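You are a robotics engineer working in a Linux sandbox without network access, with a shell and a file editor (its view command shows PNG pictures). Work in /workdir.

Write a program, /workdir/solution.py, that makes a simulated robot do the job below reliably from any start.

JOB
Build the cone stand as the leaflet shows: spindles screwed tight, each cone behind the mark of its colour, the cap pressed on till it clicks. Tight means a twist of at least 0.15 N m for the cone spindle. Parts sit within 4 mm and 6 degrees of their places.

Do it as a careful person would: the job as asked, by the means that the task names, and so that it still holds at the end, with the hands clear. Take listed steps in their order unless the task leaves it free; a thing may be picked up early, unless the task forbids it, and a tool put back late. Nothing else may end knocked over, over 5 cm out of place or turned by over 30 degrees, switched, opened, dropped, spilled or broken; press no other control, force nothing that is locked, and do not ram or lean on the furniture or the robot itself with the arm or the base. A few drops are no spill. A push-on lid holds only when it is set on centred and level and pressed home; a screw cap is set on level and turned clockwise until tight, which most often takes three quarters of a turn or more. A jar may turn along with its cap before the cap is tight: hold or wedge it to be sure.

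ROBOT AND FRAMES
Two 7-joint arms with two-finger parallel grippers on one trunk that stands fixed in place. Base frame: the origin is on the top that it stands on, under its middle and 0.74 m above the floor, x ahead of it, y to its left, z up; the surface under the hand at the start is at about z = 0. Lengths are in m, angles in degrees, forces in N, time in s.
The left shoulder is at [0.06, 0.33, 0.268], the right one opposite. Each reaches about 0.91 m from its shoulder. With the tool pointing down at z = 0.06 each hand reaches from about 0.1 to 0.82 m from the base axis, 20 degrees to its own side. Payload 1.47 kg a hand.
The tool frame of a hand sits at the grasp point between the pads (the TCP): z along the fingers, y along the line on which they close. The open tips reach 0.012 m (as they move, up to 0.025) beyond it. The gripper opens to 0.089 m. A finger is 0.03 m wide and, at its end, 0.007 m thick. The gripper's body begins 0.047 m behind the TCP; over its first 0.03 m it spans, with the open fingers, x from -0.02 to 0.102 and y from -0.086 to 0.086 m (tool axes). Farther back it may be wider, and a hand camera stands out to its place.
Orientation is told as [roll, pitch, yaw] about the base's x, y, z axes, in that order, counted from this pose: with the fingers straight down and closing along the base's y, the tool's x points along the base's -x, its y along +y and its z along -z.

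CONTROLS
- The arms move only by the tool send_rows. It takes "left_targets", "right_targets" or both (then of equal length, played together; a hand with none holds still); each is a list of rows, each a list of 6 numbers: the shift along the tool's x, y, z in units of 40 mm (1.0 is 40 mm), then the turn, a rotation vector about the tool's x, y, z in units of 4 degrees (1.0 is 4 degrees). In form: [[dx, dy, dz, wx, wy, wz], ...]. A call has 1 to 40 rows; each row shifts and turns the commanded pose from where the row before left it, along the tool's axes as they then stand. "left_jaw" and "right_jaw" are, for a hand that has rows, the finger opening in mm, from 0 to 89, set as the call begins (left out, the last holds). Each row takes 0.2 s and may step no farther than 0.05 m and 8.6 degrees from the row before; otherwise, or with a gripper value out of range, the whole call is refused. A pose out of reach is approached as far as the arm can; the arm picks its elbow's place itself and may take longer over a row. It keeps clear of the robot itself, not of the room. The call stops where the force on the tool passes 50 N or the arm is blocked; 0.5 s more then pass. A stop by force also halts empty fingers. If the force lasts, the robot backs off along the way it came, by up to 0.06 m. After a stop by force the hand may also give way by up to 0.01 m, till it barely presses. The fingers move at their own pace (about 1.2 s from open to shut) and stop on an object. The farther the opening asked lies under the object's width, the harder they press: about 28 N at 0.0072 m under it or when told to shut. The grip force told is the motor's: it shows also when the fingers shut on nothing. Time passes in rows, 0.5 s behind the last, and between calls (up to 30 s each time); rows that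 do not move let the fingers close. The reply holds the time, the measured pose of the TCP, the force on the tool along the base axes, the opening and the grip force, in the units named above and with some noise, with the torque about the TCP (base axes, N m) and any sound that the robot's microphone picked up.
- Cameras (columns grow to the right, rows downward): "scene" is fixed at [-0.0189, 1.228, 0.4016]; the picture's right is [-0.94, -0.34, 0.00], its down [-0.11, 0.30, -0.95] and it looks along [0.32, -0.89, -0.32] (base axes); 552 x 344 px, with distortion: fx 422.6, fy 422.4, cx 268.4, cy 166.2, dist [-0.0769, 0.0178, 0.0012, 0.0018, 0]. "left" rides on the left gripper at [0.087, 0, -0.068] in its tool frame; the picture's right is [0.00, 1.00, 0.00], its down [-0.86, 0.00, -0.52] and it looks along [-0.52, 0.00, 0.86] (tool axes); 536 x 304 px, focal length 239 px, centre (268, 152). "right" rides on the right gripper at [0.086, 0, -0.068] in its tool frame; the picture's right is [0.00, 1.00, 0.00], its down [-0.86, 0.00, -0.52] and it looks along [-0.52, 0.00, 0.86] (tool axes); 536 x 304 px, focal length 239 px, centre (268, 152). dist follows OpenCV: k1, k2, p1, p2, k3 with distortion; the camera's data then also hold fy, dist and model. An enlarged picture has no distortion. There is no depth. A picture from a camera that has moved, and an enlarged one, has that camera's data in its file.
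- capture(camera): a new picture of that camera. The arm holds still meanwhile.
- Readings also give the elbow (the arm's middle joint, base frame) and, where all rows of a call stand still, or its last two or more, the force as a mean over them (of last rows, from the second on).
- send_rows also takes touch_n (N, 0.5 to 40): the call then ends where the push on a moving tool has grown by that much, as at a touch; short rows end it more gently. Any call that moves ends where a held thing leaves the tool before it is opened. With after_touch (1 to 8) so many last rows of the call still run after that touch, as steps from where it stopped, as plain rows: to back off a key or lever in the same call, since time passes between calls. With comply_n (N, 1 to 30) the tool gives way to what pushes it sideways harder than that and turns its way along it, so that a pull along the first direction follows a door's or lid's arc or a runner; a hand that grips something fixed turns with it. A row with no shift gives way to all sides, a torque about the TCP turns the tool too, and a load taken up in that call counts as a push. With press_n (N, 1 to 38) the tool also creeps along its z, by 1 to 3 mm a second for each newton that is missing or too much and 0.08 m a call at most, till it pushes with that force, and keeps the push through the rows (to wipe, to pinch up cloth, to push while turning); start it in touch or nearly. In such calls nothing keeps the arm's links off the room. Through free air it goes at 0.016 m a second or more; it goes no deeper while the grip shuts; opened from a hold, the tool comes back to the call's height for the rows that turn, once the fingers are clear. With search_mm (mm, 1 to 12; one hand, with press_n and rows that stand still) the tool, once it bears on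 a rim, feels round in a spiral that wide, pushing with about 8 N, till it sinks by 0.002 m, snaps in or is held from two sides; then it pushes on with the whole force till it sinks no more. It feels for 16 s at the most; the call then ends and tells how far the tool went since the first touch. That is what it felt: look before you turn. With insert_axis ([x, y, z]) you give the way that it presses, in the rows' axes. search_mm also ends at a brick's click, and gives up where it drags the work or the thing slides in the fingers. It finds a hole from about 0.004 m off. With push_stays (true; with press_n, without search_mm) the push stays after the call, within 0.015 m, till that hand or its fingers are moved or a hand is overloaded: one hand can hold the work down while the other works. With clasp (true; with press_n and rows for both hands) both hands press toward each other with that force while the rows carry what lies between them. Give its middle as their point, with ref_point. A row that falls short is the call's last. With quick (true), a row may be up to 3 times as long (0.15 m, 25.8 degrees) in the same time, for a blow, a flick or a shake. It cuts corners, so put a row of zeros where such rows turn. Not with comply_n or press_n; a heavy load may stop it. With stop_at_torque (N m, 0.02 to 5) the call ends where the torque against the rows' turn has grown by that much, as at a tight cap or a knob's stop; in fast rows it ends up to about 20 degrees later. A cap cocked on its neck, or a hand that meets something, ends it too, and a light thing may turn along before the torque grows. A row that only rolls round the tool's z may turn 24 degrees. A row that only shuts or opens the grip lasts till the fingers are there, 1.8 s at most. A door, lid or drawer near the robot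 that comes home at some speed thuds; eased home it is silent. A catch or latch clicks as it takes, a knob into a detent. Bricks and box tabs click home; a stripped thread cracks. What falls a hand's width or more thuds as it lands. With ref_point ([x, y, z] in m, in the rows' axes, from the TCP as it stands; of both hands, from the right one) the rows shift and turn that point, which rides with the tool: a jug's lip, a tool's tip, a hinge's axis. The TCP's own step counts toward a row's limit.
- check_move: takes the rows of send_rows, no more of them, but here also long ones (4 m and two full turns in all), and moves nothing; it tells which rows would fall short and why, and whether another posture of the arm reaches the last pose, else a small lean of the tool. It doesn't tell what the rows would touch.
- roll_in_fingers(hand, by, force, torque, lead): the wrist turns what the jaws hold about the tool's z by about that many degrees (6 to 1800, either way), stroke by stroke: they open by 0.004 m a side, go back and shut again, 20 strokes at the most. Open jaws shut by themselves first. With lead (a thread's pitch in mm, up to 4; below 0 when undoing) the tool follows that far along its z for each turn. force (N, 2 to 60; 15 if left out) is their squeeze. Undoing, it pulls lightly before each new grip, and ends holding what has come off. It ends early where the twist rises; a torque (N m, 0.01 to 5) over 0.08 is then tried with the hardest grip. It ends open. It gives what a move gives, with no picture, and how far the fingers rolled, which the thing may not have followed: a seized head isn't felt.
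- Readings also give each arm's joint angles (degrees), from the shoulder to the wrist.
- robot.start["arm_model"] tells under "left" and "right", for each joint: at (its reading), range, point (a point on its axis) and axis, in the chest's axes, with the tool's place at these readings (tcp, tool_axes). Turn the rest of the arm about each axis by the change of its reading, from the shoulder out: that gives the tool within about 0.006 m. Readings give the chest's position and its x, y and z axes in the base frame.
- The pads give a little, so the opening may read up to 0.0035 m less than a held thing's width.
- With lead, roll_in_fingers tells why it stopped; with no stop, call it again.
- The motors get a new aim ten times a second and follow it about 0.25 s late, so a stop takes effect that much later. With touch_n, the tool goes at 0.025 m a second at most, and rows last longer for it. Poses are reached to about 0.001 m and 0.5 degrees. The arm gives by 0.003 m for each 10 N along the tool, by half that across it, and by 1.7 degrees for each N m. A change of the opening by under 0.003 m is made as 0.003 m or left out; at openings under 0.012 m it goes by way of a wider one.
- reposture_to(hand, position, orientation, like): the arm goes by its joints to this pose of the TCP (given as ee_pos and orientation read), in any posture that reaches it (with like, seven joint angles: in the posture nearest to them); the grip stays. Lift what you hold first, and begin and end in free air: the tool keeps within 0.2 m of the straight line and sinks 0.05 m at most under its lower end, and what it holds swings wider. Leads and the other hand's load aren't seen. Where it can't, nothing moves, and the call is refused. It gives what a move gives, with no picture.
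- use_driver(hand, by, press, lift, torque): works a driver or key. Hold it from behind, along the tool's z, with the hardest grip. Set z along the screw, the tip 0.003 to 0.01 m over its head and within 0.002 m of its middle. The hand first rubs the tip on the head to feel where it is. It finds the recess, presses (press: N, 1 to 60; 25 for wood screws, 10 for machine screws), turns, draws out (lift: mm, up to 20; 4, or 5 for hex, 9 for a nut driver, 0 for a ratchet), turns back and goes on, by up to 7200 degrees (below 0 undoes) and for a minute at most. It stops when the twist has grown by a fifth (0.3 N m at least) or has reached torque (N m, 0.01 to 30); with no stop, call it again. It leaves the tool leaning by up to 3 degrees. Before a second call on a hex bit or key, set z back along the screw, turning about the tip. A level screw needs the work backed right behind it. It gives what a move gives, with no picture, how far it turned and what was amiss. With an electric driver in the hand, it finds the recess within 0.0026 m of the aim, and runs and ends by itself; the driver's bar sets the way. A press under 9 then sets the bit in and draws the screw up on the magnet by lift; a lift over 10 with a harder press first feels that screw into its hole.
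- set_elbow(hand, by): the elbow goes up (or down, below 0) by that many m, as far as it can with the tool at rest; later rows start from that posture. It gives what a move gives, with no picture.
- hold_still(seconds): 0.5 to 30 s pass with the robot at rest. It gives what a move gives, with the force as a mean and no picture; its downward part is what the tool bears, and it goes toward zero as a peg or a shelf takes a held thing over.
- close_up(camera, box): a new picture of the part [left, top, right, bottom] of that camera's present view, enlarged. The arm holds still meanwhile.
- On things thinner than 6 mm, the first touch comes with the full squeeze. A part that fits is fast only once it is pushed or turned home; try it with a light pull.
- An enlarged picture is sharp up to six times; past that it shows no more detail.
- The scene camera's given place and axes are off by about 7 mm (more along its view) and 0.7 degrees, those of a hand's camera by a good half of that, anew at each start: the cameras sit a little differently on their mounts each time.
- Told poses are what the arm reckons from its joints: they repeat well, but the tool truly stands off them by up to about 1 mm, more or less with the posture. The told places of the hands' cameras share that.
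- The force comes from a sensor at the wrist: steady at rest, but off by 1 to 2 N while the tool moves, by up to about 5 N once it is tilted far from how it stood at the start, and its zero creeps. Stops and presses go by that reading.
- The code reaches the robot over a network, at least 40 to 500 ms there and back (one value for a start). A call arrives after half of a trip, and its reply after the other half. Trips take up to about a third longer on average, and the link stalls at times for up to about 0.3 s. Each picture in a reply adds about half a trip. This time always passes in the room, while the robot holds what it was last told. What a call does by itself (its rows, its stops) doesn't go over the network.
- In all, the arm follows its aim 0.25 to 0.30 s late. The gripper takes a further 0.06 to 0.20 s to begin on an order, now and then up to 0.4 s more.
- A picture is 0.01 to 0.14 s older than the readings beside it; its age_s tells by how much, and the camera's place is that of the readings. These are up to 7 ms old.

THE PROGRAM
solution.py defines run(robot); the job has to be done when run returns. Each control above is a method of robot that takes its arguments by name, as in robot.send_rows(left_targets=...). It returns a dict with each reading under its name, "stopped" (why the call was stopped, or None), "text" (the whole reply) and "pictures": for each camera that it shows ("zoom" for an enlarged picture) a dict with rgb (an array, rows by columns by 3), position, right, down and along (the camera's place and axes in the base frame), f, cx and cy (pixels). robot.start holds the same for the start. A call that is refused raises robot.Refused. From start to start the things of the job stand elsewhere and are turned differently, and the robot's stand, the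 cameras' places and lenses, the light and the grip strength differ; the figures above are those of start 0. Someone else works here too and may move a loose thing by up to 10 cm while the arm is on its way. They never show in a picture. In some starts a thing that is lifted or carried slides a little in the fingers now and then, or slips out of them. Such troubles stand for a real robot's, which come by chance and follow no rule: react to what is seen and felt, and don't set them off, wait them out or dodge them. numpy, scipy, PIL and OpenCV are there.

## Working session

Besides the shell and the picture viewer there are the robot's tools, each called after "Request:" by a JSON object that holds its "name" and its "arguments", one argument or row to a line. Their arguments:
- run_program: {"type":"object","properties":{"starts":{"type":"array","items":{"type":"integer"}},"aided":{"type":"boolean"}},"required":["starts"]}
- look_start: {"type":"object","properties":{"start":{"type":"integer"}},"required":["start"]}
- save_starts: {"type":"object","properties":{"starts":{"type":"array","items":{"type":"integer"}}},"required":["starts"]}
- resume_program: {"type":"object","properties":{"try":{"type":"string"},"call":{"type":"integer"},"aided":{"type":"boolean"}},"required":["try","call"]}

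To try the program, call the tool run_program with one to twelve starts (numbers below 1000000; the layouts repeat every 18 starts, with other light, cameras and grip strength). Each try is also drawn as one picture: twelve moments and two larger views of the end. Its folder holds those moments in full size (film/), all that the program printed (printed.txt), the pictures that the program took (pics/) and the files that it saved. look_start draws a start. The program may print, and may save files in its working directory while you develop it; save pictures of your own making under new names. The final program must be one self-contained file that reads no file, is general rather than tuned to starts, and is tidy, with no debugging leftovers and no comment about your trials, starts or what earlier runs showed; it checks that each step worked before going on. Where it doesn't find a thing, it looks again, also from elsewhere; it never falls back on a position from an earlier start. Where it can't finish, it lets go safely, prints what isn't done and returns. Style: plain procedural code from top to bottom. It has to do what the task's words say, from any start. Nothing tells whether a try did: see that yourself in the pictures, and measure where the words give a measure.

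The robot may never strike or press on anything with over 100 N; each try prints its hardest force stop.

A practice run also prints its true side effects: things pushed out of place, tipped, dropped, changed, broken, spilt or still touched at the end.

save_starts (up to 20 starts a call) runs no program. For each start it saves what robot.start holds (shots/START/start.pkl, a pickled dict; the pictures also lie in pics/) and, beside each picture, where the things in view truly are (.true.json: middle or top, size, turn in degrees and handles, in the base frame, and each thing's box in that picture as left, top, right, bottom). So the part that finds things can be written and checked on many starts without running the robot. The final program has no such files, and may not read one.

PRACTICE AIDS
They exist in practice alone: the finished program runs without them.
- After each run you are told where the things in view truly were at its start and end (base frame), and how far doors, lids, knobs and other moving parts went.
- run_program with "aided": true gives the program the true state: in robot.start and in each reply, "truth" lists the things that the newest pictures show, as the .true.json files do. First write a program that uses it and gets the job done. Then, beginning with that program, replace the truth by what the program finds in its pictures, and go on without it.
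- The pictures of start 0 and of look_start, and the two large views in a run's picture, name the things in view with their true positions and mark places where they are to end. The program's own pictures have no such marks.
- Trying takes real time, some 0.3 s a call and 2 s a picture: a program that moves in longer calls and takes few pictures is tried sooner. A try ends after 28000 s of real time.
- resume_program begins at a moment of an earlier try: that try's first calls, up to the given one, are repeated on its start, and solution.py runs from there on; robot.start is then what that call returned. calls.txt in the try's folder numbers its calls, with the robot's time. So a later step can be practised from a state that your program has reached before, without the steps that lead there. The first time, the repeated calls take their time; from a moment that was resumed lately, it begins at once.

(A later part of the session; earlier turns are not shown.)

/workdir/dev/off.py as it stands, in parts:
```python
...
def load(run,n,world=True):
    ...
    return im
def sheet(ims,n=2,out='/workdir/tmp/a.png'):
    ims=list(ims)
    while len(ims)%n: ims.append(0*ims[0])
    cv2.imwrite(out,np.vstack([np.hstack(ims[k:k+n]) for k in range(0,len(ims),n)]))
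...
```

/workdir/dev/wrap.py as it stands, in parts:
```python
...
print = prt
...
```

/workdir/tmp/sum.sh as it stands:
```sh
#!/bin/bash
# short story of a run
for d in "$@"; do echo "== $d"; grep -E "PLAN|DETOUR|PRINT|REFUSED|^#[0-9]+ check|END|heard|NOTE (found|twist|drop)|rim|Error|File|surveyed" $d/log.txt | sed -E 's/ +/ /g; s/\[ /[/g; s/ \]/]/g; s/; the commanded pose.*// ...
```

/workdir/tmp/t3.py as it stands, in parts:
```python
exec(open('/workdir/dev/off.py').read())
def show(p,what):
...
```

Request:
{"name": "run_program", "arguments": {
  "starts": [57,61,60,71,65,68,54,56,58,63,69,62],
  "aided": true
}}

```text
start 57: the program ran to its end; ended at 899 s after 544 calls; force stops 0; side effects: none; picture: runs/021_start57/film.png
truly, at the start (base frame, m): cone dish middle [0.015, 0.574, 0.007], turned -55.0 degrees; thread cone middle [0.369, 0.407, 0.084], turned -77.0 degrees; cone dish middle [0.283, 0.777, 0.007], turned 18.0 degrees; thread cone middle [0.381, 0.547, 0.084], turned 26.0 degrees; lower pole middle [0.385, 0.325, 0.087], turned -90.0 degrees; upper pole middle [0.385, 0.235, 0.094], turned -90.0 degrees; thread guide bar middle [0.244, 0.079, 0.008], turned 134.0 degrees; cone spindle middle [0.199, 0.198, 0.048], turned 3.0 degrees; cone spindle middle [0.314, 0.221, 0.01], turned -95.0 degrees; pole cap middle [0.235, 0.247, 0.009], turned 19.0 degrees; leaflet middle [0.599, 0.476, 0.133], turned -81.0 degrees; cone stand base middle [0.225, 0.45, 0.026], turned -90.0 degrees; base foam middle [0.29, -0.095, 0.012], turned 0.0 degrees; latex layer middle [0.29, -0.183, 0.012], turned 0.0 degrees; pocket spring middle [0.355, -0.274, 0.05], turned 70.0 degrees
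truly, at the end (base frame, m): cone dish middle [0.224, 0.364, 0.025], turned -90.0 degrees; thread cone middle [0.225, 0.535, 0.105], turned -28.0 degrees; cone dish middle [0.224, 0.534, 0.025], turned -1.0 degrees; thread cone middle [0.226, 0.364, 0.105], turned 8.0 degrees; lower pole middle [0.225, 0.45, 0.093], turned 0.0 degrees; upper pole middle [0.225, 0.45, 0.222], turned -90.0 degrees; thread guide bar middle [0.225, 0.449, 0.288], turned -90.0 degrees; pole cap middle [0.225, 0.45, 0.305], turned 125.0 degrees
The spindle is tight at 0.26 N m.
The spindle is tight at 0.25 N m.

start 61: the program ran to its end; ended at 966 s after 556 calls; force stops 0; side effects: none; picture: runs/021_start61/film.png
truly, at the start (base frame, m): cone dish middle [0.167, 0.726, 0.007], turned -118.0 degrees; thread cone middle [0.387, 0.422, 0.084], turned 3.0 degrees; cone dish middle [0.351, 0.765, 0.007], turned 136.0 degrees; thread cone middle [0.378, 0.567, 0.084], turned 22.0 degrees; lower pole middle [0.385, 0.325, 0.087], turned -90.0 degrees; upper pole middle [0.385, 0.235, 0.094], turned -90.0 degrees; thread guide bar middle [0.288, 0.095, 0.008], turned 35.0 degrees; cone spindle middle [0.242, 0.254, 0.01], turned -150.0 degrees; cone spindle middle [0.303, 0.247, 0.048], turned 7.0 degrees; pole cap middle [0.117, 0.251, 0.009], turned -8.0 degrees; leaflet middle [0.583, 0.397, 0.133], turned -91.0 degrees; cone stand base middle [0.225, 0.45, 0.026], turned -90.0 degrees; base foam middle [0.29, -0.095, 0.012], turned 0.0 degrees; pocket spring middle [0.355, -0.274, 0.05], turned 70.0 degrees; latex layer middle [0.29, -0.183, 0.012], turned 0.0 degrees
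truly, at the end (base frame, m): cone dish middle [0.225, 0.365, 0.025], turned -141.0 degrees; thread cone middle [0.227, 0.535, 0.105], turned 31.0 degrees; cone dish middle [0.225, 0.535, 0.025], turned 132.0 degrees; thread cone middle [0.226, 0.365, 0.105], turned -8.0 degrees; lower pole middle [0.225, 0.45, 0.093], turned 0.0 degrees; upper pole middle [0.225, 0.45, 0.222], turned -90.0 degrees; thread guide bar middle [0.225, 0.45, 0.288], turned 90.0 degrees; pole cap middle [0.225, 0.45, 0.305], turned 97.0 degrees
The spindle is tight at 0.24 N m.
Trouble: the spindle has shifted.
The spindle is tight at 0.22 N m.
Trouble: the red cone is not where it was.

start 60: the program ran to its end; ended at 903 s after 529 calls; force stops 0; side effects: none; picture: runs/021_start60/film.png
truly, at the start (base frame, m): cone dish middle [0.11, 0.703, 0.007], turned 90.0 degrees; thread cone middle [0.4, 0.445, 0.084], turned -11.0 degrees; cone dish middle [0.347, 0.737, 0.007], turned 13.0 degrees; thread cone middle [0.417, 0.579, 0.084], turned 90.0 degrees; lower pole middle [0.385, 0.325, 0.087], turned -90.0 degrees; upper pole middle [0.385, 0.235, 0.094], turned -90.0 degrees; thread guide bar middle [0.21, 0.086, 0.008], turned -124.0 degrees; cone spindle middle [0.248, 0.243, 0.01], turned -87.0 degrees; cone spindle middle [0.322, 0.243, 0.048], turned 1.0 degrees; pole cap middle [0.19, 0.264, 0.009], turned 12.0 degrees; base foam middle [0.29, -0.095, 0.012], turned 0.0 degrees; leaflet middle [0.607, 0.425, 0.133], turned -85.0 degrees; latex layer middle [0.29, -0.183, 0.012], turned 0.0 degrees; cone stand base middle [0.225, 0.45, 0.026], turned -90.0 degrees; pocket spring middle [0.355, -0.274, 0.05], turned 70.0 degrees
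truly, at the end (base frame, m): cone dish middle [0.225, 0.365, 0.025], turned 28.0 degrees; thread cone middle [0.226, 0.536, 0.105], turned 19.0 degrees; cone dish middle [0.224, 0.536, 0.025], turned 13.0 degrees; thread cone middle [0.227, 0.366, 0.105], turned 61.0 degrees; lower pole middle [0.225, 0.45, 0.093], turned 0.0 degrees; upper pole middle [0.225, 0.451, 0.222], turned -90.0 degrees; thread guide bar middle [0.225, 0.45, 0.288], turned 91.0 degrees; pole cap middle [0.225, 0.451, 0.305], turned 156.0 degrees
The spindle is tight at 0.20 N m.
The spindle is tight at 0.21 N m.

start 71: the program ran to its end; ended at 904 s after 548 calls; force stops 0; side effects: none; picture: runs/021_start71/film.png
truly, at the start (base frame, m): cone dish middle [0.1, 0.729, 0.007], turned 20.0 degrees; thread cone middle [0.364, 0.37, 0.084], turned 2.0 degrees; cone dish middle [0.38, 0.666, 0.007], turned 154.0 degrees; thread cone middle [0.403, 0.509, 0.084], turned 34.0 degrees; lower pole middle [0.385, 0.275, 0.087], turned -90.0 degrees; upper pole middle [0.385, 0.185, 0.094], turned -90.0 degrees; thread guide bar middle [0.042, 0.159, 0.008], turned -9.0 degrees; cone spindle middle [0.226, 0.203, 0.048], turned -10.0 degrees; cone spindle middle [0.309, 0.178, 0.01], turned -129.0 degrees; leaflet middle [0.61, 0.36, 0.133], turned -89.0 degrees; cone stand base middle [0.225, 0.4, 0.026], turned -90.0 degrees; base foam middle [0.29, -0.145, 0.012], turned 0.0 degrees; latex layer middle [0.29, -0.233, 0.012], turned 0.0 degrees
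truly, at the end (base frame, m): cone dish middle [0.224, 0.486, 0.025], turned -18.0 degrees; thread cone middle [0.225, 0.485, 0.105], turned 38.0 degrees; cone dish middle [0.224, 0.315, 0.025], turned 70.0 degrees; thread cone middle [0.225, 0.315, 0.105], turned 4.0 degrees; lower pole middle [0.225, 0.4, 0.093], turned -90.0 degrees; upper pole middle [0.225, 0.4, 0.222], turned -90.0 degrees; thread guide bar middle [0.225, 0.4, 0.288], turned 89.0 degrees; pole cap middle [0.225, 0.4, 0.305], turned 147.0 degrees
The spindle is tight at 0.22 N m.
The spindle is tight at 0.21 N m.

start 65: the program ran to its end; ended at 814 s after 516 calls; force stops 0; side effects: none; picture: runs/021_start65/film.png
truly, at the start (base frame, m): cone dish middle [0.09, 0.726, 0.007], turned 168.0 degrees; thread cone middle [0.365, 0.38, 0.084], turned 83.0 degrees; cone dish middle [0.388, 0.767, 0.007], turned 84.0 degrees; thread cone middle [0.389, 0.56, 0.084], turned 46.0 degrees; lower pole middle [0.385, 0.275, 0.087], turned -90.0 degrees; upper pole middle [0.385, 0.185, 0.094], turned -90.0 degrees; thread guide bar middle [0.442, 0.149, 0.008], turned 84.0 degrees; cone spindle middle [0.235, 0.21, 0.048], turned 33.0 degrees; cone spindle middle [0.201, 0.116, 0.01], turned -161.0 degrees; pole cap middle [0.147, 0.213, 0.009], turned -22.0 degrees; base foam middle [0.29, -0.145, 0.012], turned 0.0 degrees; leaflet middle [0.586, 0.389, 0.133], turned -91.0 degrees; cone stand base middle [0.225, 0.4, 0.026], turned -90.0 degrees; latex layer middle [0.29, -0.233, 0.012], turned 0.0 degrees; pocket spring middle [0.355, -0.324, 0.05], turned 70.0 degrees
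truly, at the end (base frame, m): cone dish middle [0.224, 0.315, 0.025], turned 44.0 degrees; thread cone middle [0.224, 0.486, 0.105], turned 132.0 degrees; cone dish middle [0.224, 0.485, 0.025], turned 87.0 degrees; thread cone middle [0.225, 0.315, 0.105], turned 13.0 degrees; lower pole middle [0.225, 0.4, 0.093], turned -90.0 degrees; upper pole middle [0.225, 0.401, 0.222], turned -90.0 degrees; thread guide bar middle [0.225, 0.401, 0.288], turned -91.0 degrees; pole cap middle [0.225, 0.401, 0.305], turned 129.0 degrees
The spindle is tight at 0.26 N m.
The spindle is tight at 0.27 N m.

start 68: the program ran to its end; ended at 802 s after 485 calls; force stops 0; side effects: none; picture: runs/021_start68/film.png
truly, at the start (base frame, m): cone dish middle [0.207, 0.676, 0.007], turned -51.0 degrees; thread cone middle [0.412, 0.376, 0.084], turned 92.0 degrees; cone dish middle [0.415, 0.738, 0.007], turned -67.0 degrees; thread cone middle [0.414, 0.506, 0.084], turned 60.0 degrees; lower pole middle [0.385, 0.275, 0.087], turned -90.0 degrees; upper pole middle [0.385, 0.185, 0.094], turned -90.0 degrees; thread guide bar middle [0.22, 0.09, 0.008], turned 11.0 degrees; cone spindle middle [0.228, 0.207, 0.048], turned 29.0 degrees; cone spindle middle [0.297, 0.171, 0.048], turned -12.0 degrees; leaflet middle [0.618, 0.387, 0.133], turned -92.0 degrees; base foam middle [0.29, -0.145, 0.012], turned 0.0 degrees; cone stand base middle [0.225, 0.4, 0.026], turned -90.0 degrees; latex layer middle [0.29, -0.233, 0.012], turned 0.0 degrees
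truly, at the end (base frame, m): cone dish middle [0.224, 0.315, 0.025], turned -101.0 degrees; thread cone middle [0.225, 0.486, 0.105], turned 144.0 degrees; cone dish middle [0.225, 0.486, 0.025], turned -60.0 degrees; thread cone middle [0.225, 0.316, 0.105], turned 28.0 degrees; lower pole middle [0.225, 0.4, 0.093], turned -90.0 degrees; upper pole middle [0.225, 0.4, 0.222], turned -90.0 degrees; thread guide bar middle [0.225, 0.4, 0.288], turned 90.0 degrees; pole cap middle [0.225, 0.4, 0.305], turned -149.0 degrees
The spindle is tight at 0.24 N m.
The spindle is tight at 0.29 N m.

start 54: the program ran to its end; ended at 937 s after 528 calls; force stops 0; side effects: none; picture: runs/021_start54/film.png
truly, at the start (base frame, m): cone dish middle [0.206, 0.694, 0.007], turned -67.0 degrees; thread cone middle [0.378, 0.373, 0.084], turned 3.0 degrees; cone dish middle [0.384, 0.706, 0.007], turned 2.0 degrees; thread cone middle [0.402, 0.495, 0.084], turned 12.0 degrees; lower pole middle [0.385, 0.275, 0.087], turned -90.0 degrees; upper pole middle [0.385, 0.185, 0.094], turned -90.0 degrees; thread guide bar middle [0.231, 0.037, 0.008], turned -13.0 degrees; cone spindle middle [0.326, 0.293, 0.048], turned 1.0 degrees; cone spindle middle [0.274, 0.195, 0.048], turned -2.0 degrees; pole cap middle [0.16, 0.202, 0.009], turned 53.0 degrees; leaflet middle [0.62, 0.361, 0.133], turned -89.0 degrees; cone stand base middle [0.225, 0.4, 0.026], turned -90.0 degrees; base foam middle [0.29, -0.145, 0.012], turned 0.0 degrees; latex layer middle [0.29, -0.233, 0.012], turned 0.0 degrees; pocket spring middle [0.355, -0.324, 0.05], turned 70.0 degrees
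truly, at the end (base frame, m): cone dish middle [0.223, 0.315, 0.025], turned -157.0 degrees; thread cone middle [0.225, 0.486, 0.105], turned 40.0 degrees; cone dish middle [0.225, 0.485, 0.025], turned 7.0 degrees; thread cone middle [0.225, 0.315, 0.105], turned -28.0 degrees; lower pole middle [0.224, 0.399, 0.093], turned -90.0 degrees; upper pole middle [0.225, 0.399, 0.222], turned -90.0 degrees; thread guide bar middle [0.224, 0.399, 0.288], turned 90.0 degrees; pole cap middle [0.225, 0.399, 0.305], turned -170.0 degrees
Trouble: the dish slipped out of the fingers.
The spindle is tight at 0.26 N m.
Trouble: the spindle has slid between the fingers, or its place has shifted.
The spindle is tight at 0.24 N m.

start 56: the program ran to its end; ended at 906 s after 553 calls; force stops 0; side effects: none; picture: runs/021_start56/film.png
truly, at the start (base frame, m): cone dish middle [0.201, 0.721, 0.007], turned -110.0 degrees; thread cone middle [0.403, 0.454, 0.084], turned 22.0 degrees; cone dish middle [0.395, 0.803, 0.007], turned -17.0 degrees; thread cone middle [0.367, 0.621, 0.084], turned 83.0 degrees; lower pole middle [0.385, 0.325, 0.087], turned -90.0 degrees; upper pole middle [0.385, 0.235, 0.094], turned -90.0 degrees; thread guide bar middle [0.297, 0.119, 0.008], turned 5.0 degrees; cone spindle middle [0.235, 0.254, 0.048], turned 2.0 degrees; cone spindle middle [0.281, 0.253, 0.048], turned -7.0 degrees; leaflet middle [0.601, 0.446, 0.133], turned -85.0 degrees; cone stand base middle [0.225, 0.45, 0.026], turned -90.0 degrees; base foam middle [0.29, -0.095, 0.012], turned 0.0 degrees; latex layer middle [0.29, -0.183, 0.012], turned 0.0 degrees; pocket spring middle [0.355, -0.274, 0.05], turned 70.0 degrees
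truly, at the end (base frame, m): cone dish middle [0.224, 0.364, 0.025], turned -177.0 degrees; thread cone middle [0.225, 0.537, 0.105], turned 49.0 degrees; cone dish middle [0.225, 0.535, 0.025], turned -17.0 degrees; thread cone middle [0.226, 0.365, 0.105], turned 47.0 degrees; lower pole middle [0.225, 0.45, 0.093], turned 0.0 degrees; upper pole middle [0.225, 0.45, 0.222], turned -90.0 degrees; thread guide bar middle [0.225, 0.45, 0.288], turned 90.0 degrees; pole cap middle [0.225, 0.45, 0.305], turned 50.0 degrees
The spindle is tight at 0.21 N m.
The spindle is tight at 0.19 N m.

start 58: the program ran to its end; ended at 830 s after 525 calls; force stops 0; side effects: none; picture: runs/021_start58/film.png
truly, at the start (base frame, m): cone dish middle [0.216, 0.791, 0.007], turned 8.0 degrees; thread cone middle [0.385, 0.415, 0.084], turned 38.0 degrees; cone dish middle [0.384, 0.72, 0.007], turned 150.0 degrees; thread cone middle [0.402, 0.562, 0.084], turned -81.0 degrees; lower pole middle [0.385, 0.325, 0.087], turned -90.0 degrees; upper pole middle [0.385, 0.235, 0.094], turned -90.0 degrees; thread guide bar middle [0.305, 0.039, 0.008], turned -37.0 degrees; cone spindle middle [0.254, 0.219, 0.048], turned 9.0 degrees; cone spindle middle [0.323, 0.267, 0.048], turned -4.0 degrees; pole cap middle [0.185, 0.227, 0.009], turned -168.0 degrees; base foam middle [0.29, -0.095, 0.012], turned 0.0 degrees; latex layer middle [0.29, -0.183, 0.012], turned 0.0 degrees; cone stand base middle [0.225, 0.45, 0.026], turned -90.0 degrees; pocket spring middle [0.355, -0.274, 0.05], turned 70.0 degrees
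truly, at the end (base frame, m): cone dish middle [0.224, 0.535, 0.025], turned -5.0 degrees; thread cone middle [0.225, 0.538, 0.105], turned 80.0 degrees; cone dish middle [0.224, 0.365, 0.025], turned 161.0 degrees; thread cone middle [0.225, 0.365, 0.105], turned -98.0 degrees; lower pole middle [0.224, 0.45, 0.093], turned 0.0 degrees; upper pole middle [0.225, 0.451, 0.222], turned -90.0 degrees; thread guide bar middle [0.225, 0.45, 0.288], turned 90.0 degrees; pole cap middle [0.225, 0.451, 0.305], turned -57.0 degrees
The spindle is tight at 0.28 N m.
The spindle is tight at 0.24 N m.
Trouble: the cap is not where it was.

start 63: the program ran to its end; ended at 1130 s after 589 calls; force stops 0; side effects: none; picture: runs/021_start63/film.png
truly, at the start (base frame, m): cone dish middle [0.208, 0.749, 0.007], turned -112.0 degrees; thread cone middle [0.359, 0.389, 0.084], turned 3.0 degrees; cone dish middle [0.409, 0.737, 0.007], turned -56.0 degrees; thread cone middle [0.418, 0.532, 0.084], turned -178.0 degrees; lower pole middle [0.385, 0.275, 0.087], turned -90.0 degrees; upper pole middle [0.385, 0.185, 0.094], turned -90.0 degrees; thread guide bar middle [0.14, 0.026, 0.008], turned 51.0 degrees; cone spindle middle [0.135, 0.183, 0.048], turned 31.0 degrees; cone spindle middle [0.277, 0.175, 0.01], turned 169.0 degrees; pole cap middle [0.198, 0.157, 0.009], turned 4.0 degrees; leaflet middle [0.604, 0.403, 0.133], turned -93.0 degrees; cone stand base middle [0.225, 0.4, 0.026], turned -90.0 degrees; base foam middle [0.29, -0.145, 0.012], turned 0.0 degrees; latex layer middle [0.29, -0.233, 0.012], turned 0.0 degrees
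truly, at the end (base frame, m): cone dish middle [0.225, 0.315, 0.025], turned 156.0 degrees; thread cone middle [0.226, 0.486, 0.105], turned 55.0 degrees; cone dish middle [0.225, 0.486, 0.025], turned -48.0 degrees; thread cone middle [0.226, 0.315, 0.105], turned 134.0 degrees; lower pole middle [0.225, 0.4, 0.093], turned -90.0 degrees; upper pole middle [0.225, 0.4, 0.222], turned -90.0 degrees; thread guide bar middle [0.225, 0.4, 0.288], turned -90.0 degrees; pole cap middle [0.225, 0.4, 0.305], turned 153.0 degrees
The spindle is tight at 0.27 N m.
The spindle is tight at 0.27 N m.
Trouble: the bar is not where it was.

start 69: the program ran to its end; ended at 911 s after 539 calls; force stops 0; side effects: none; picture: runs/021_start69/film.png
truly, at the start (base frame, m): cone dish middle [0.109, 0.684, 0.007], turned -100.0 degrees; thread cone middle [0.375, 0.414, 0.084], turned -105.0 degrees; cone dish middle [0.393, 0.767, 0.007], turned -145.0 degrees; thread cone middle [0.375, 0.56, 0.084], turned 25.0 degrees; lower pole middle [0.385, 0.325, 0.087], turned -90.0 degrees; upper pole middle [0.385, 0.235, 0.094], turned -90.0 degrees; thread guide bar middle [0.247, 0.142, 0.008], turned -176.0 degrees; cone spindle middle [0.231, 0.25, 0.01], turned -151.0 degrees; cone spindle middle [0.329, 0.204, 0.048], turned 20.0 degrees; pole cap middle [0.194, 0.192, 0.009], turned -22.0 degrees; leaflet middle [0.575, 0.406, 0.133], turned -84.0 degrees; base foam middle [0.29, -0.095, 0.012], turned 0.0 degrees; cone stand base middle [0.225, 0.45, 0.026], turned -90.0 degrees; latex layer middle [0.29, -0.183, 0.012], turned 0.0 degrees; pocket spring middle [0.355, -0.274, 0.05], turned 70.0 degrees
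truly, at the end (base frame, m): cone dish middle [0.225, 0.364, 0.025], turned -145.0 degrees; thread cone middle [0.226, 0.535, 0.105], turned -76.0 degrees; cone dish middle [0.225, 0.535, 0.025], turned 166.0 degrees; thread cone middle [0.226, 0.364, 0.105], turned -3.0 degrees; lower pole middle [0.27, 0.428, 0.029], turned -90.0 degrees; upper pole middle [0.385, 0.235, 0.094], turned -90.0 degrees; thread guide bar middle [0.247, 0.142, 0.008], turned -176.0 degrees; pole cap middle [0.194, 0.192, 0.009], turned -22.0 degrees
Trouble: the dish slipped out of the fingers.
Trouble: the dish slipped out of the fingers.
The spindle is tight at 0.25 N m.
The spindle is tight at 0.24 N m.
Trouble: the lower pole slipped out of the fingers.
Trouble: the lower pole slipped out of the fingers.
Trouble: the lower pole is not where it was.
Trouble: no clear way for the left hand.
Trouble: no clear way for the left hand.
Trouble: no clear way for the left hand.
Trouble: no clear way for the left hand.
Trouble: the lower pole is not where it was.
Not done: the lower pole.
Not done: the upper pole.
Not done: the bar.
Not done: the cap.

start 62: the program ran to its end; ended at 1116 s after 606 calls; force stops 0; side effects: none; picture: runs/021_start62/film.png
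truly, at the start (base frame, m): cone dish middle [0.155, 0.216, 0.007], turned -88.0 degrees; thread cone middle [0.407, -0.18, 0.084], turned -14.0 degrees; cone dish middle [0.399, 0.136, 0.007], turned -99.0 degrees; thread cone middle [0.407, -0.04, 0.084], turned -163.0 degrees; lower pole middle [0.385, -0.275, 0.087], turned -90.0 degrees; upper pole middle [0.385, -0.365, 0.094], turned -90.0 degrees; thread guide bar middle [0.186, -0.532, 0.008], turned 34.0 degrees; cone spindle middle [0.254, -0.362, 0.01], turned 149.0 degrees; cone spindle middle [0.205, -0.414, 0.048], turned 22.0 degrees; pole cap middle [0.109, -0.258, 0.009], turned 29.0 degrees; leaflet middle [0.603, -0.12, 0.133], turned -95.0 degrees; cone stand base middle [0.225, -0.15, 0.026], turned -90.0 degrees; base foam middle [0.29, -0.695, 0.012], turned 0.0 degrees; latex layer middle [0.29, -0.783, 0.012], turned 0.0 degrees; pocket spring middle [0.355, -0.874, 0.05], turned 70.0 degrees; pocket spring middle [0.355, -0.958, 0.05], turned 0.0 degrees
truly, at the end (base frame, m): cone dish middle [0.225, -0.235, 0.025], turned 6.0 degrees; thread cone middle [0.225, -0.063, 0.105], turned 20.0 degrees; cone dish middle [0.224, -0.065, 0.025], turned -87.0 degrees; thread cone middle [0.226, -0.234, 0.105], turned -172.0 degrees; upper pole middle [0.226, -0.15, 0.222], turned 0.0 degrees; thread guide bar middle [0.226, -0.15, 0.288], turned 90.0 degrees; pole cap middle [0.226, -0.15, 0.305], turned 69.0 degrees
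The spindle is tight at 0.24 N m.
The spindle is tight at 0.24 N m.
Trouble: the bar slipped out of the fingers.
```

```bash
cd /workdir
W=130 tmp/sum.sh runs/021_start69 runs/021_start54 runs/021_start62 runs/021_start61 | grep -vE "twist|tight"; grep -h "left the tool" runs/021_*/log.txt | sed -E 's/ +/ /g' | cut -c1-170
```

```text
== runs/021_start69
CHECKPOINT 45 surveyed real 140
PRINT Trouble: the dish slipped out of the fingers.
NOTE found dish [388.7 770.5 0.] lean 0
#89 t137 repost l {like: [-48, -11, -4, 132, -1, 59, 27]} p[341.8 699.8 205.1] STOP stopped (left hand): the held thing left the t
PRINT Trouble: the dish slipped out of the fingers.
NOTE found dish [359.3 721.4 0.] lean 0
PLAN pick spindle left tilt 10 cost 0.4 at [328.8 203.8 0.] lean 0 [25. -45. 0. 166. 0. 49. -2.]
   hops 2  rim [0.3 -0.1] sunk 4.9 [0.1 2. -2.9]
PLAN pick spindle left tilt -105 cost 2.2 at [271.5 272.5 13.3] lean 94 [14. -41. -2. 170. 7. 59. 38.]
DETOUR to [202. 731.4 13.3] lean 94 cost 5.3 [-70. 8. 2. 137. 19. 34. 84.]
PLAN pick spindle left tilt -65 cost 2.4 at [201.8 732.2 13.3] lean 94 [3. 27. -55. 119. -4. 59. 120.]
PRINT Trouble: the lower pole slipped out of the fingers.
NOTE found lower pole [386. 323.6 12.] lean 0
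#485 t814 repost l {like: [-36, -59, 0, 158, 0, 80, 54]} p[290.8 422.3 240.3] STOP stopped (left hand): the held thing left the to
PRINT Trouble: the lower pole slipped out of the fingers.
NOTE found lower pole [392.6 320.2 12.] lean 0
PRINT Trouble: the lower pole is not where it was.
NOTE found lower pole [-477.3 204.9 8.] lean 90
PLAN pick lower pole left tilt -65 cost 2.6 at [-477.3 204.9 8.] lean 90 [141. -8. 24. 154. 52. 14. -68.]
PRINT Trouble: no clear way for the left hand.
PLAN pick lower pole left tilt -65 cost 2.8 at [-477.3 204.9 8.] lean 90 [135. -3. 30. 151. 48. 13. -63.]
PRINT Trouble: no clear way for the left hand.
PLAN pick lower pole left tilt -65 cost 3.6 at [-477.3 204.9 8.] lean 90 [139. -12. 24. 158. 56. 16. -72.]
PRINT Trouble: no clear way for the left hand.
PLAN pick lower pole left tilt -90 cost 3.1 at [-477.3 204.9 8.] lean 90 [138. 12. 27. 124. -8. 46. -14.]
PRINT Trouble: no clear way for the left hand.
PLAN pick lower pole left tilt 75 cost 4.1 at [-477.3 204.9 8.] lean 90 [-103. 29. -96. 143. 59. 40. 114.]
PRINT Trouble: the lower pole is not where it was.
PRINT Not done: the lower pole.
PRINT Not done: the upper pole.
PRINT Not done: the bar.
PRINT Not done: the cap.
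END real 1745 calls 539 views 110
== runs/021_start54
CHECKPOINT 49 surveyed real 190
   hops 6  rim [1.2 -0.5] sunk -1.5 [-1.1 -0.6 1.4]
PRINT Trouble: the dish slipped out of the fingers.
PLAN pick spindle left tilt 0 cost 0.0 at [273.1 191.7 0.] lean 0 [33. -42. -0. 162. -0. 60. -0.]
   hops 2  rim [-0.3 -0.8] sunk 5.0 [-1.3 0.3 1.]
PLAN pick spindle left tilt -10 cost 2.4 at [325.5 293.7 0.] lean 0 [34. -54. -19. 168. -26. 60. -123.]
PRINT Trouble: the spindle has slid between the fingers, or its place has shifted.
#510 t914 send_r l {targets: 1} p[225.1 404. 325.7] heard: snap
END real 1851 calls 528 views 94
== runs/021_start62
CHECKPOINT 48 surveyed real 156
   hops 2  rim [0.1 -0.7] sunk 6.1 [0.5 0.5 -0.5]
#94 check right hand would fall short: row 5, 6 (row 5: the arm would meet the other arm; short by 0.005 m and 0.0 degrees; no cle
PLAN pick spindle right tilt -20 cost 0.7 at [206. -416.1 0.] lean 0 [-29. -33. 0. 155. -1. 77. -3.]
PLAN pick spindle right tilt -105 cost 0.8 at [296.2 -384.9 13.3] lean 94 [-12. -33. -2. 165. 3. 58. 15.]
DETOUR to [123.5 115.1 13.3] lean 94 cost 5.6 [82. 12. -2. 132. -18. 38. -75.]
PLAN pick spindle right tilt -55 cost 2.8 at [123.1 114.4 13.3] lean 94 [-2. 39. 61. 117. 3. 58. -114.]
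   hops 2  rim [-0.4 -0.7] sunk 6.6 [0.4 1.4 -0.8]
PRINT Trouble: the bar slipped out of the fingers.
NOTE found bar [181.7 -528.4 0.] lean 0
PLAN pick bar right tilt 0 cost 2.6 at [181.7 -528.4 0.] lean 0 [-58. -41. -0. 172. -0. 49. -98.]
PLAN pick cap right tilt -45 cost 3.6 at [109.2 -260. 0.] lean 0 [70. -6. 11. 153. -6. 78. -6.]
DETOUR to [390.1 -133.5 0.] lean 0 cost 4.7 [43. 34. -3. 101. -12. 89. -15.]
#542 check right hand would fall short: row 1, 2, 3, 4, 5 (row 1: the arm would meet the robot's body; short by 0.03 m and 0.0 deg
#585 t1086 send_r r {targets: 1} p[226.6 -149.5 323.4] heard: snap
END real 2174 calls 606 views 110
== runs/021_start61
CHECKPOINT 46 surveyed real 132
PLAN pick spindle left tilt 0 cost 0.1 at [302.2 247.3 0.] lean 0 [19. -42. -1. 161. -0. 60. -24.]
   hops 2  rim [-0.4 -0.2] sunk 5.0 [-0.5 0.1 0.]
PLAN pick spindle left tilt -105 cost 2.0 at [275.7 273.2 13.3] lean 94 [13. -40. -1. 170. 8. 59. 38.]
PRINT Trouble: the spindle has shifted.
PLAN pick spindle left tilt -105 cost 1.7 at [282.7 277.2 13.3] lean 94 [11. -38. -0. 169. 9. 58. 36.]
DETOUR to [258.1 710.5 13.3] lean 94 cost 5.4 [-67. 8. 3. 136. -20. 36. -78.]
PLAN pick spindle left tilt -65 cost 2.4 at [259.2 712.4 13.3] lean 94 [-138. 24. 55. 123. 8. 55. -119.]
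PRINT Trouble: the red cone is not where it was.
NOTE found red cone [414.9 623.4 0.] lean 0
PLAN pick cap left tilt -37 cost 1.2 at [116. 250.6 0.] lean 0 [55. -14. -0. 157. -0. 75. -0.]
#538 t943 send_r l {targets: 1} p[233.9 460.1 326.5] heard: snap
END real 1880 calls 556 views 104
#86 t161 send_r l {targets: 11, touch_n: 3} p[227.5 489.2 69. ] F[0.2, 0.2, 0.6] M[0.0, 0.02, -0.02] g0.0 q[-41 -23 -4 167 -1 45 6] STOP stopped in row 11 (left hand): th
#483 t916 send_r r {targets: 9, touch_n: 15} p[ 186.4 -530.8 66.8] F[0.2, 0.7, -0.1] M[-0.07, 0.05, -0.02] g0.0 q[-57 -30 -1 174 -1 35 89] STOP stopped in row 9 (right ha
#61 t98 send_r l {targets: 3} p[391.7 765.6 170.4] F[0.3, 0.4, -0.1] M[-0.05, 0.04, 0.0] g0.0 q[-50 18 -3 104 1 58 -2] STOP stopped in row 3 (left hand): the held thing l
#89 t137 repost l {like: [-48, -11, -4, 132, -1, 59, 27]} p[341.8 699.8 205.1] F[-0.1, -0.1, 0.1] M[0.01, -0.01, -0.01] g0.0 q[-49 0 -4 121 0 58 14] STOP stopped (left ha
#461 t782 send_r l {targets: 9, touch_n: 15} p[386.1 324.9 193. ] F[0.4, -0.4, 0.1] M[0.05, 0.07, -0.02] g0.0 q[ 0 -26 0 148 0 58 0] STOP stopped in row 9 (left hand): th
#485 t814 repost l {like: [-36, -59, 0, 158, 0, 80, 54]} p[290.8 422.3 240.3] F[0.4, -1.1, 0.5] M[0.15, 0.05, -0.02] g0.0 q[-22 -48 0 153 0 74 67] STOP stopped (left hand
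```

View /workdir/runs/021_start69/film.png

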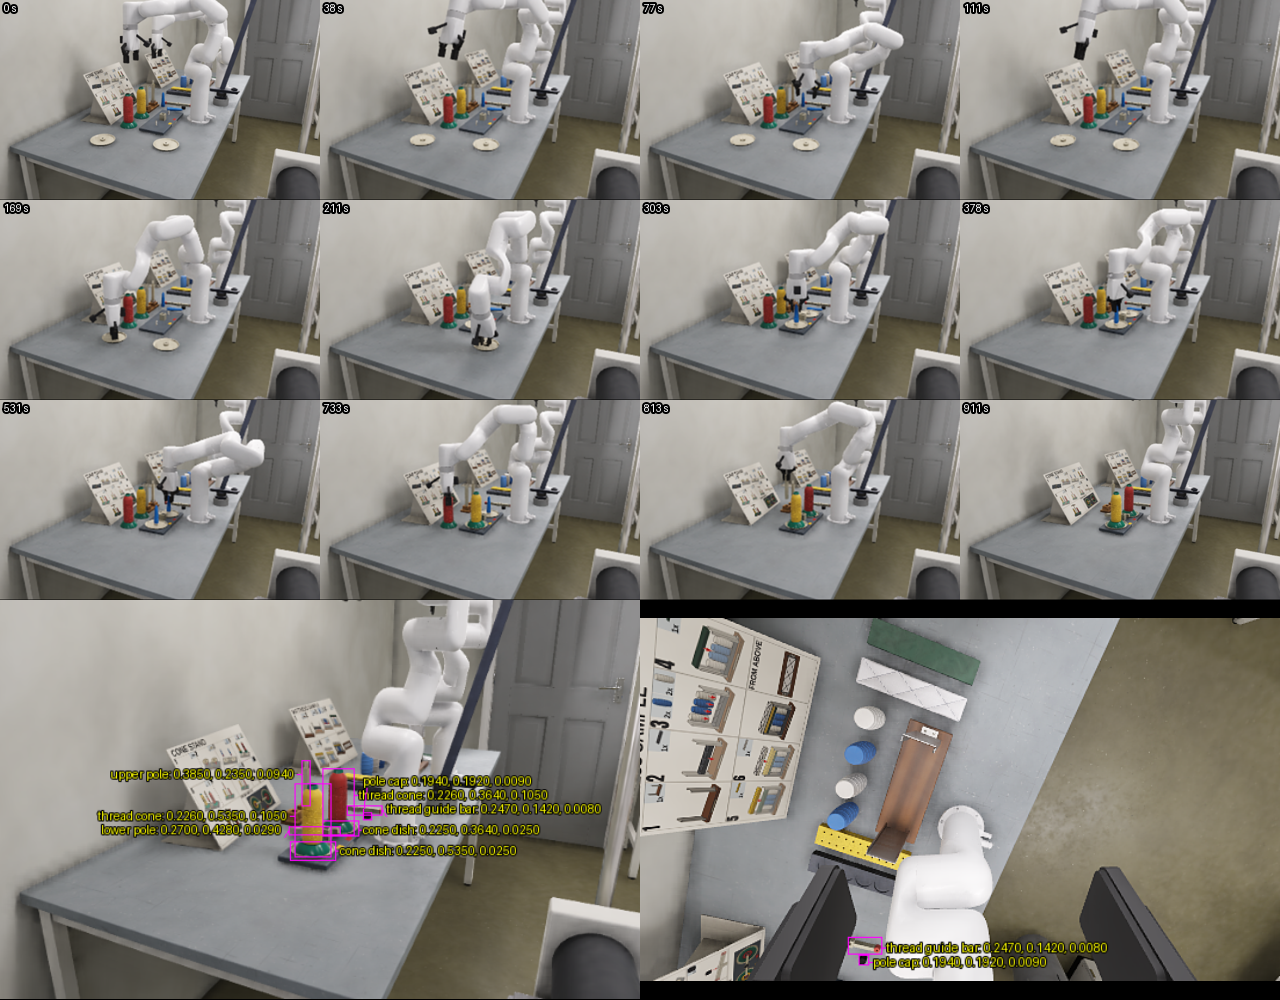

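```bash
cd /workdir; cat dev/off.py; cat > tmp/v1.py <<'EOF'
exec(open('/workdir/dev/off.py').read())
run=sys.argv[1]; ids=eval(sys.argv[2]); ims=[]
for n in ids:
    d=pickle.load(open(f'/workdir/runs/{run}/v{n:03d}.pkl','rb'))
    im=np.ascontiguousarray(d['rgb'][:,:,::-1]);cv2.putText(im,f"v{n} c{d['call']}",(3,14),0,.5,(0,0,255),1);ims.append(im)
    if len(sys.argv)>3: print(n,[t for t in d['truth'] if t['name']==sys.argv[3]])
while len(ims)%3: ims.append(ims[0]*0)
cv2.imwrite('/workdir/tmp/a.png',np.vstack([np.hstack(ims[i:i+3]) for i in range(0,len(ims),3)]))
EOF
grep -nE "^#(48[5-9]|49[0-9]|50[0-9]|51[0-5]) " runs/021_start69/log.txt | grep -E "capt|close" | cut -c1-80 | head -20; python3 tmp/v1.py 021_start69 "range(92,104)" "lower pole"
```

```text
import sys,time,pickle,json,glob,os,numpy as np
exec(''.join(open(f).read() for f in sorted(glob.glob('/workdir/src/*.py'))+['/workdir/dev/truthworld.py']))
np.set_printoptions(precision=3,suppress=True,linewidth=200)
def mm(v): return np.round(np.asarray(v,float)*1000,1)
_st=pickle.load(open('/workdir/shots/0/start.pkl','rb'))
state.reading=_st;state.arms={h:straight_arm(_st['arm_model'][h],_st['chest position']) for h in HANDS};state.loads=dict.fromkeys(HANDS);state.mounts={};state.things=[];state.greys={};state.bulges=[];state.tried=[]
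def rundir(run):
    return f'/workdir/runs/{run[0]:03d}_start{run[1]}' if isinstance(run,tuple) else glob.glob(f"/workdir/runs/{run:03d}_*")[0]
def load(run,n,world=True):
    d=pickle.load(open(f'{rundir(run)}/v{n:03d}.pkl','rb'))
    rgb=d['rgb'].astype(np.float32)
    v=SimpleNamespace(hand=d['hand'],tool=d['tool'],f=d['f'],rgb=rgb,size=np.array(rgb.shape[1::-1]),centre=d['centre'],smooth=cv2.GaussianBlur(rgb,(0,0),.8),robot=d['robot'],d=d,n=n)
    if world:
        state.mounts[v.hand]=d['mount'];state.things=[]
        for k,p,lost,placed in d['things']:
            t=new_thing(k,p);t.lost=lost;state.things.append(t)
    return v
def load7(n):
    c=pickle.load(open('/workdir/runs/007_start1/log.pkl','rb'))[n];h=c['cam'];state.reading=c['reading'];state.things=[]
    m=shift(.0866,0,-.0683)@turn(y=-31.15)@turn(z=90)
    state.mounts[h]=m@shift(-.0022,-.00125,-.0067)@turn(-.18,0,-.1)
    return new_view(h,c)
def draw(v,things,s=2,only=True):
    im=cv2.resize(v.rgb.astype(np.uint8)[:,:,::-1],None,fx=s,fy=s,interpolation=cv2.INTER_CUBIC)
    for t in things:
        o=outline(t,v)
        for p in (project(v,apply(t.pose,o.points))+.5)*s-.5: cv2.circle(im,(int(p[0]*8),int(p[1]*8)),8,(255,0,255),-1,cv2.LINE_AA,3)
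    return im
def sheet(ims,n=2,out='/workdir/tmp/a.png'):
    ims=list(ims)
    while len(ims)%n: ims.append(0*ims[0])
    cv2.imwrite(out,np.vstack([np.hstack(ims[k:k+n]) for k in range(0,len(ims),n)]))
def ovl(v,t,sg,text):
    im=np.ascontiguousarray(v.rgb.astype(np.uint8)[:,:,::-1]);o=outline(t,v)
    for p in project(v,apply(t.pose,o.points)): cv2.circle(im,(int(p[0]*8),int(p[1]*8)),8,(255,0,255),-1,cv2.LINE_AA,3)
    for p in project(v,apply(t.pose,sg.points[np.abs(sg.misses)<max(1,.0007/sg.pixel)])): cv2.circle(im,(int(p[0]*8),int(p[1]*8)),8,(0,255,0),-1,cv2.LINE_AA,3)
    cv2.putText(im,text,(3,14),0,.45,(0,0,0),3);cv2.putText(im,text,(3,14),0,.45,(255,255,255),1);return im
def logged(run,kinds):
    import re
    for l in open(rundir(run)+'/log.txt'):
        m=re.match(r'\s+match o(\d+) v(\d+) (.*) sup (\S+) .* at \[(.*)\]',l)
        if m and m[3] in kinds: yield int(m[2]),m[3],float(m[4]),np.array(m[5].split(),float)/1000
92 [{'name': 'lower pole', 'centre': [0.386, 0.324, 0.087], 'size': [0.016, 0.016, 0.15], 'yaw': -91.0, 'tilt': 0, 'foot_top_z': [0.012, 0.162]}]
93 [{'name': 'lower pole', 'centre': [0.27, 0.428, 0.029], 'size': [0.016, 0.016, 0.15], 'yaw': -90.0, 'tilt': 82, 'foot_top_z': [0.011, 0.048]}]
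94 [{'name': 'lower pole', 'centre': [0.27, 0.428, 0.029], 'size': [0.016, 0.016, 0.15], 'yaw': -90.0, 'tilt': 82, 'foot_top_z': [0.011, 0.048]}]
95 [{'name': 'lower pole', 'centre': [0.27, 0.428, 0.029], 'size': [0.016, 0.016, 0.15], 'yaw': -90.0, 'tilt': 82, 'foot_top_z': [0.011, 0.048]}]
96 [{'name': 'lower pole', 'centre': [0.27, 0.428, 0.029], 'size': [0.016, 0.016, 0.15], 'yaw': -90.0, 'tilt': 82, 'foot_top_z': [0.011, 0.048]}]
97 [{'name': 'lower pole', 'centre': [0.27, 0.428, 0.029], 'size': [0.016, 0.016, 0.15], 'yaw': -90.0, 'tilt': 82, 'foot_top_z': [0.011, 0.048]}]
98 [{'name': 'lower pole', 'centre': [0.27, 0.428, 0.029], 'size': [0.016, 0.016, 0.15], 'yaw': -90.0, 'tilt': 82, 'foot_top_z': [0.011, 0.048]}]
99 [{'name': 'lower pole', 'centre': [0.27, 0.428, 0.029], 'size': [0.016, 0.016, 0.15], 'yaw': -90.0, 'tilt': 82, 'foot_top_z': [0.011, 0.048]}]
100 [{'name': 'lower pole', 'centre': [0.27, 0.428, 0.029], 'size': [0.016, 0.016, 0.15], 'yaw': -90.0, 'tilt': 82, 'foot_top_z': [0.011, 0.048]}]
101 [{'name': 'lower pole', 'centre': [0.27, 0.428, 0.029], 'size': [0.016, 0.016, 0.15], 'yaw': -90.0, 'tilt': 82, 'foot_top_z': [0.011, 0.048]}]
102 [{'name': 'lower pole', 'centre': [0.27, 0.428, 0.029], 'size': [0.016, 0.016, 0.15], 'yaw': -90.0, 'tilt': 82, 'foot_top_z': [0.011, 0.048]}]
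103 [{'name': 'lower pole', 'centre': [0.27, 0.428, 0.029], 'size': [0.016, 0.016, 0.15], 'yaw': -90.0, 'tilt': 82, 'foot_top_z': [0.011, 0.048]}]
```

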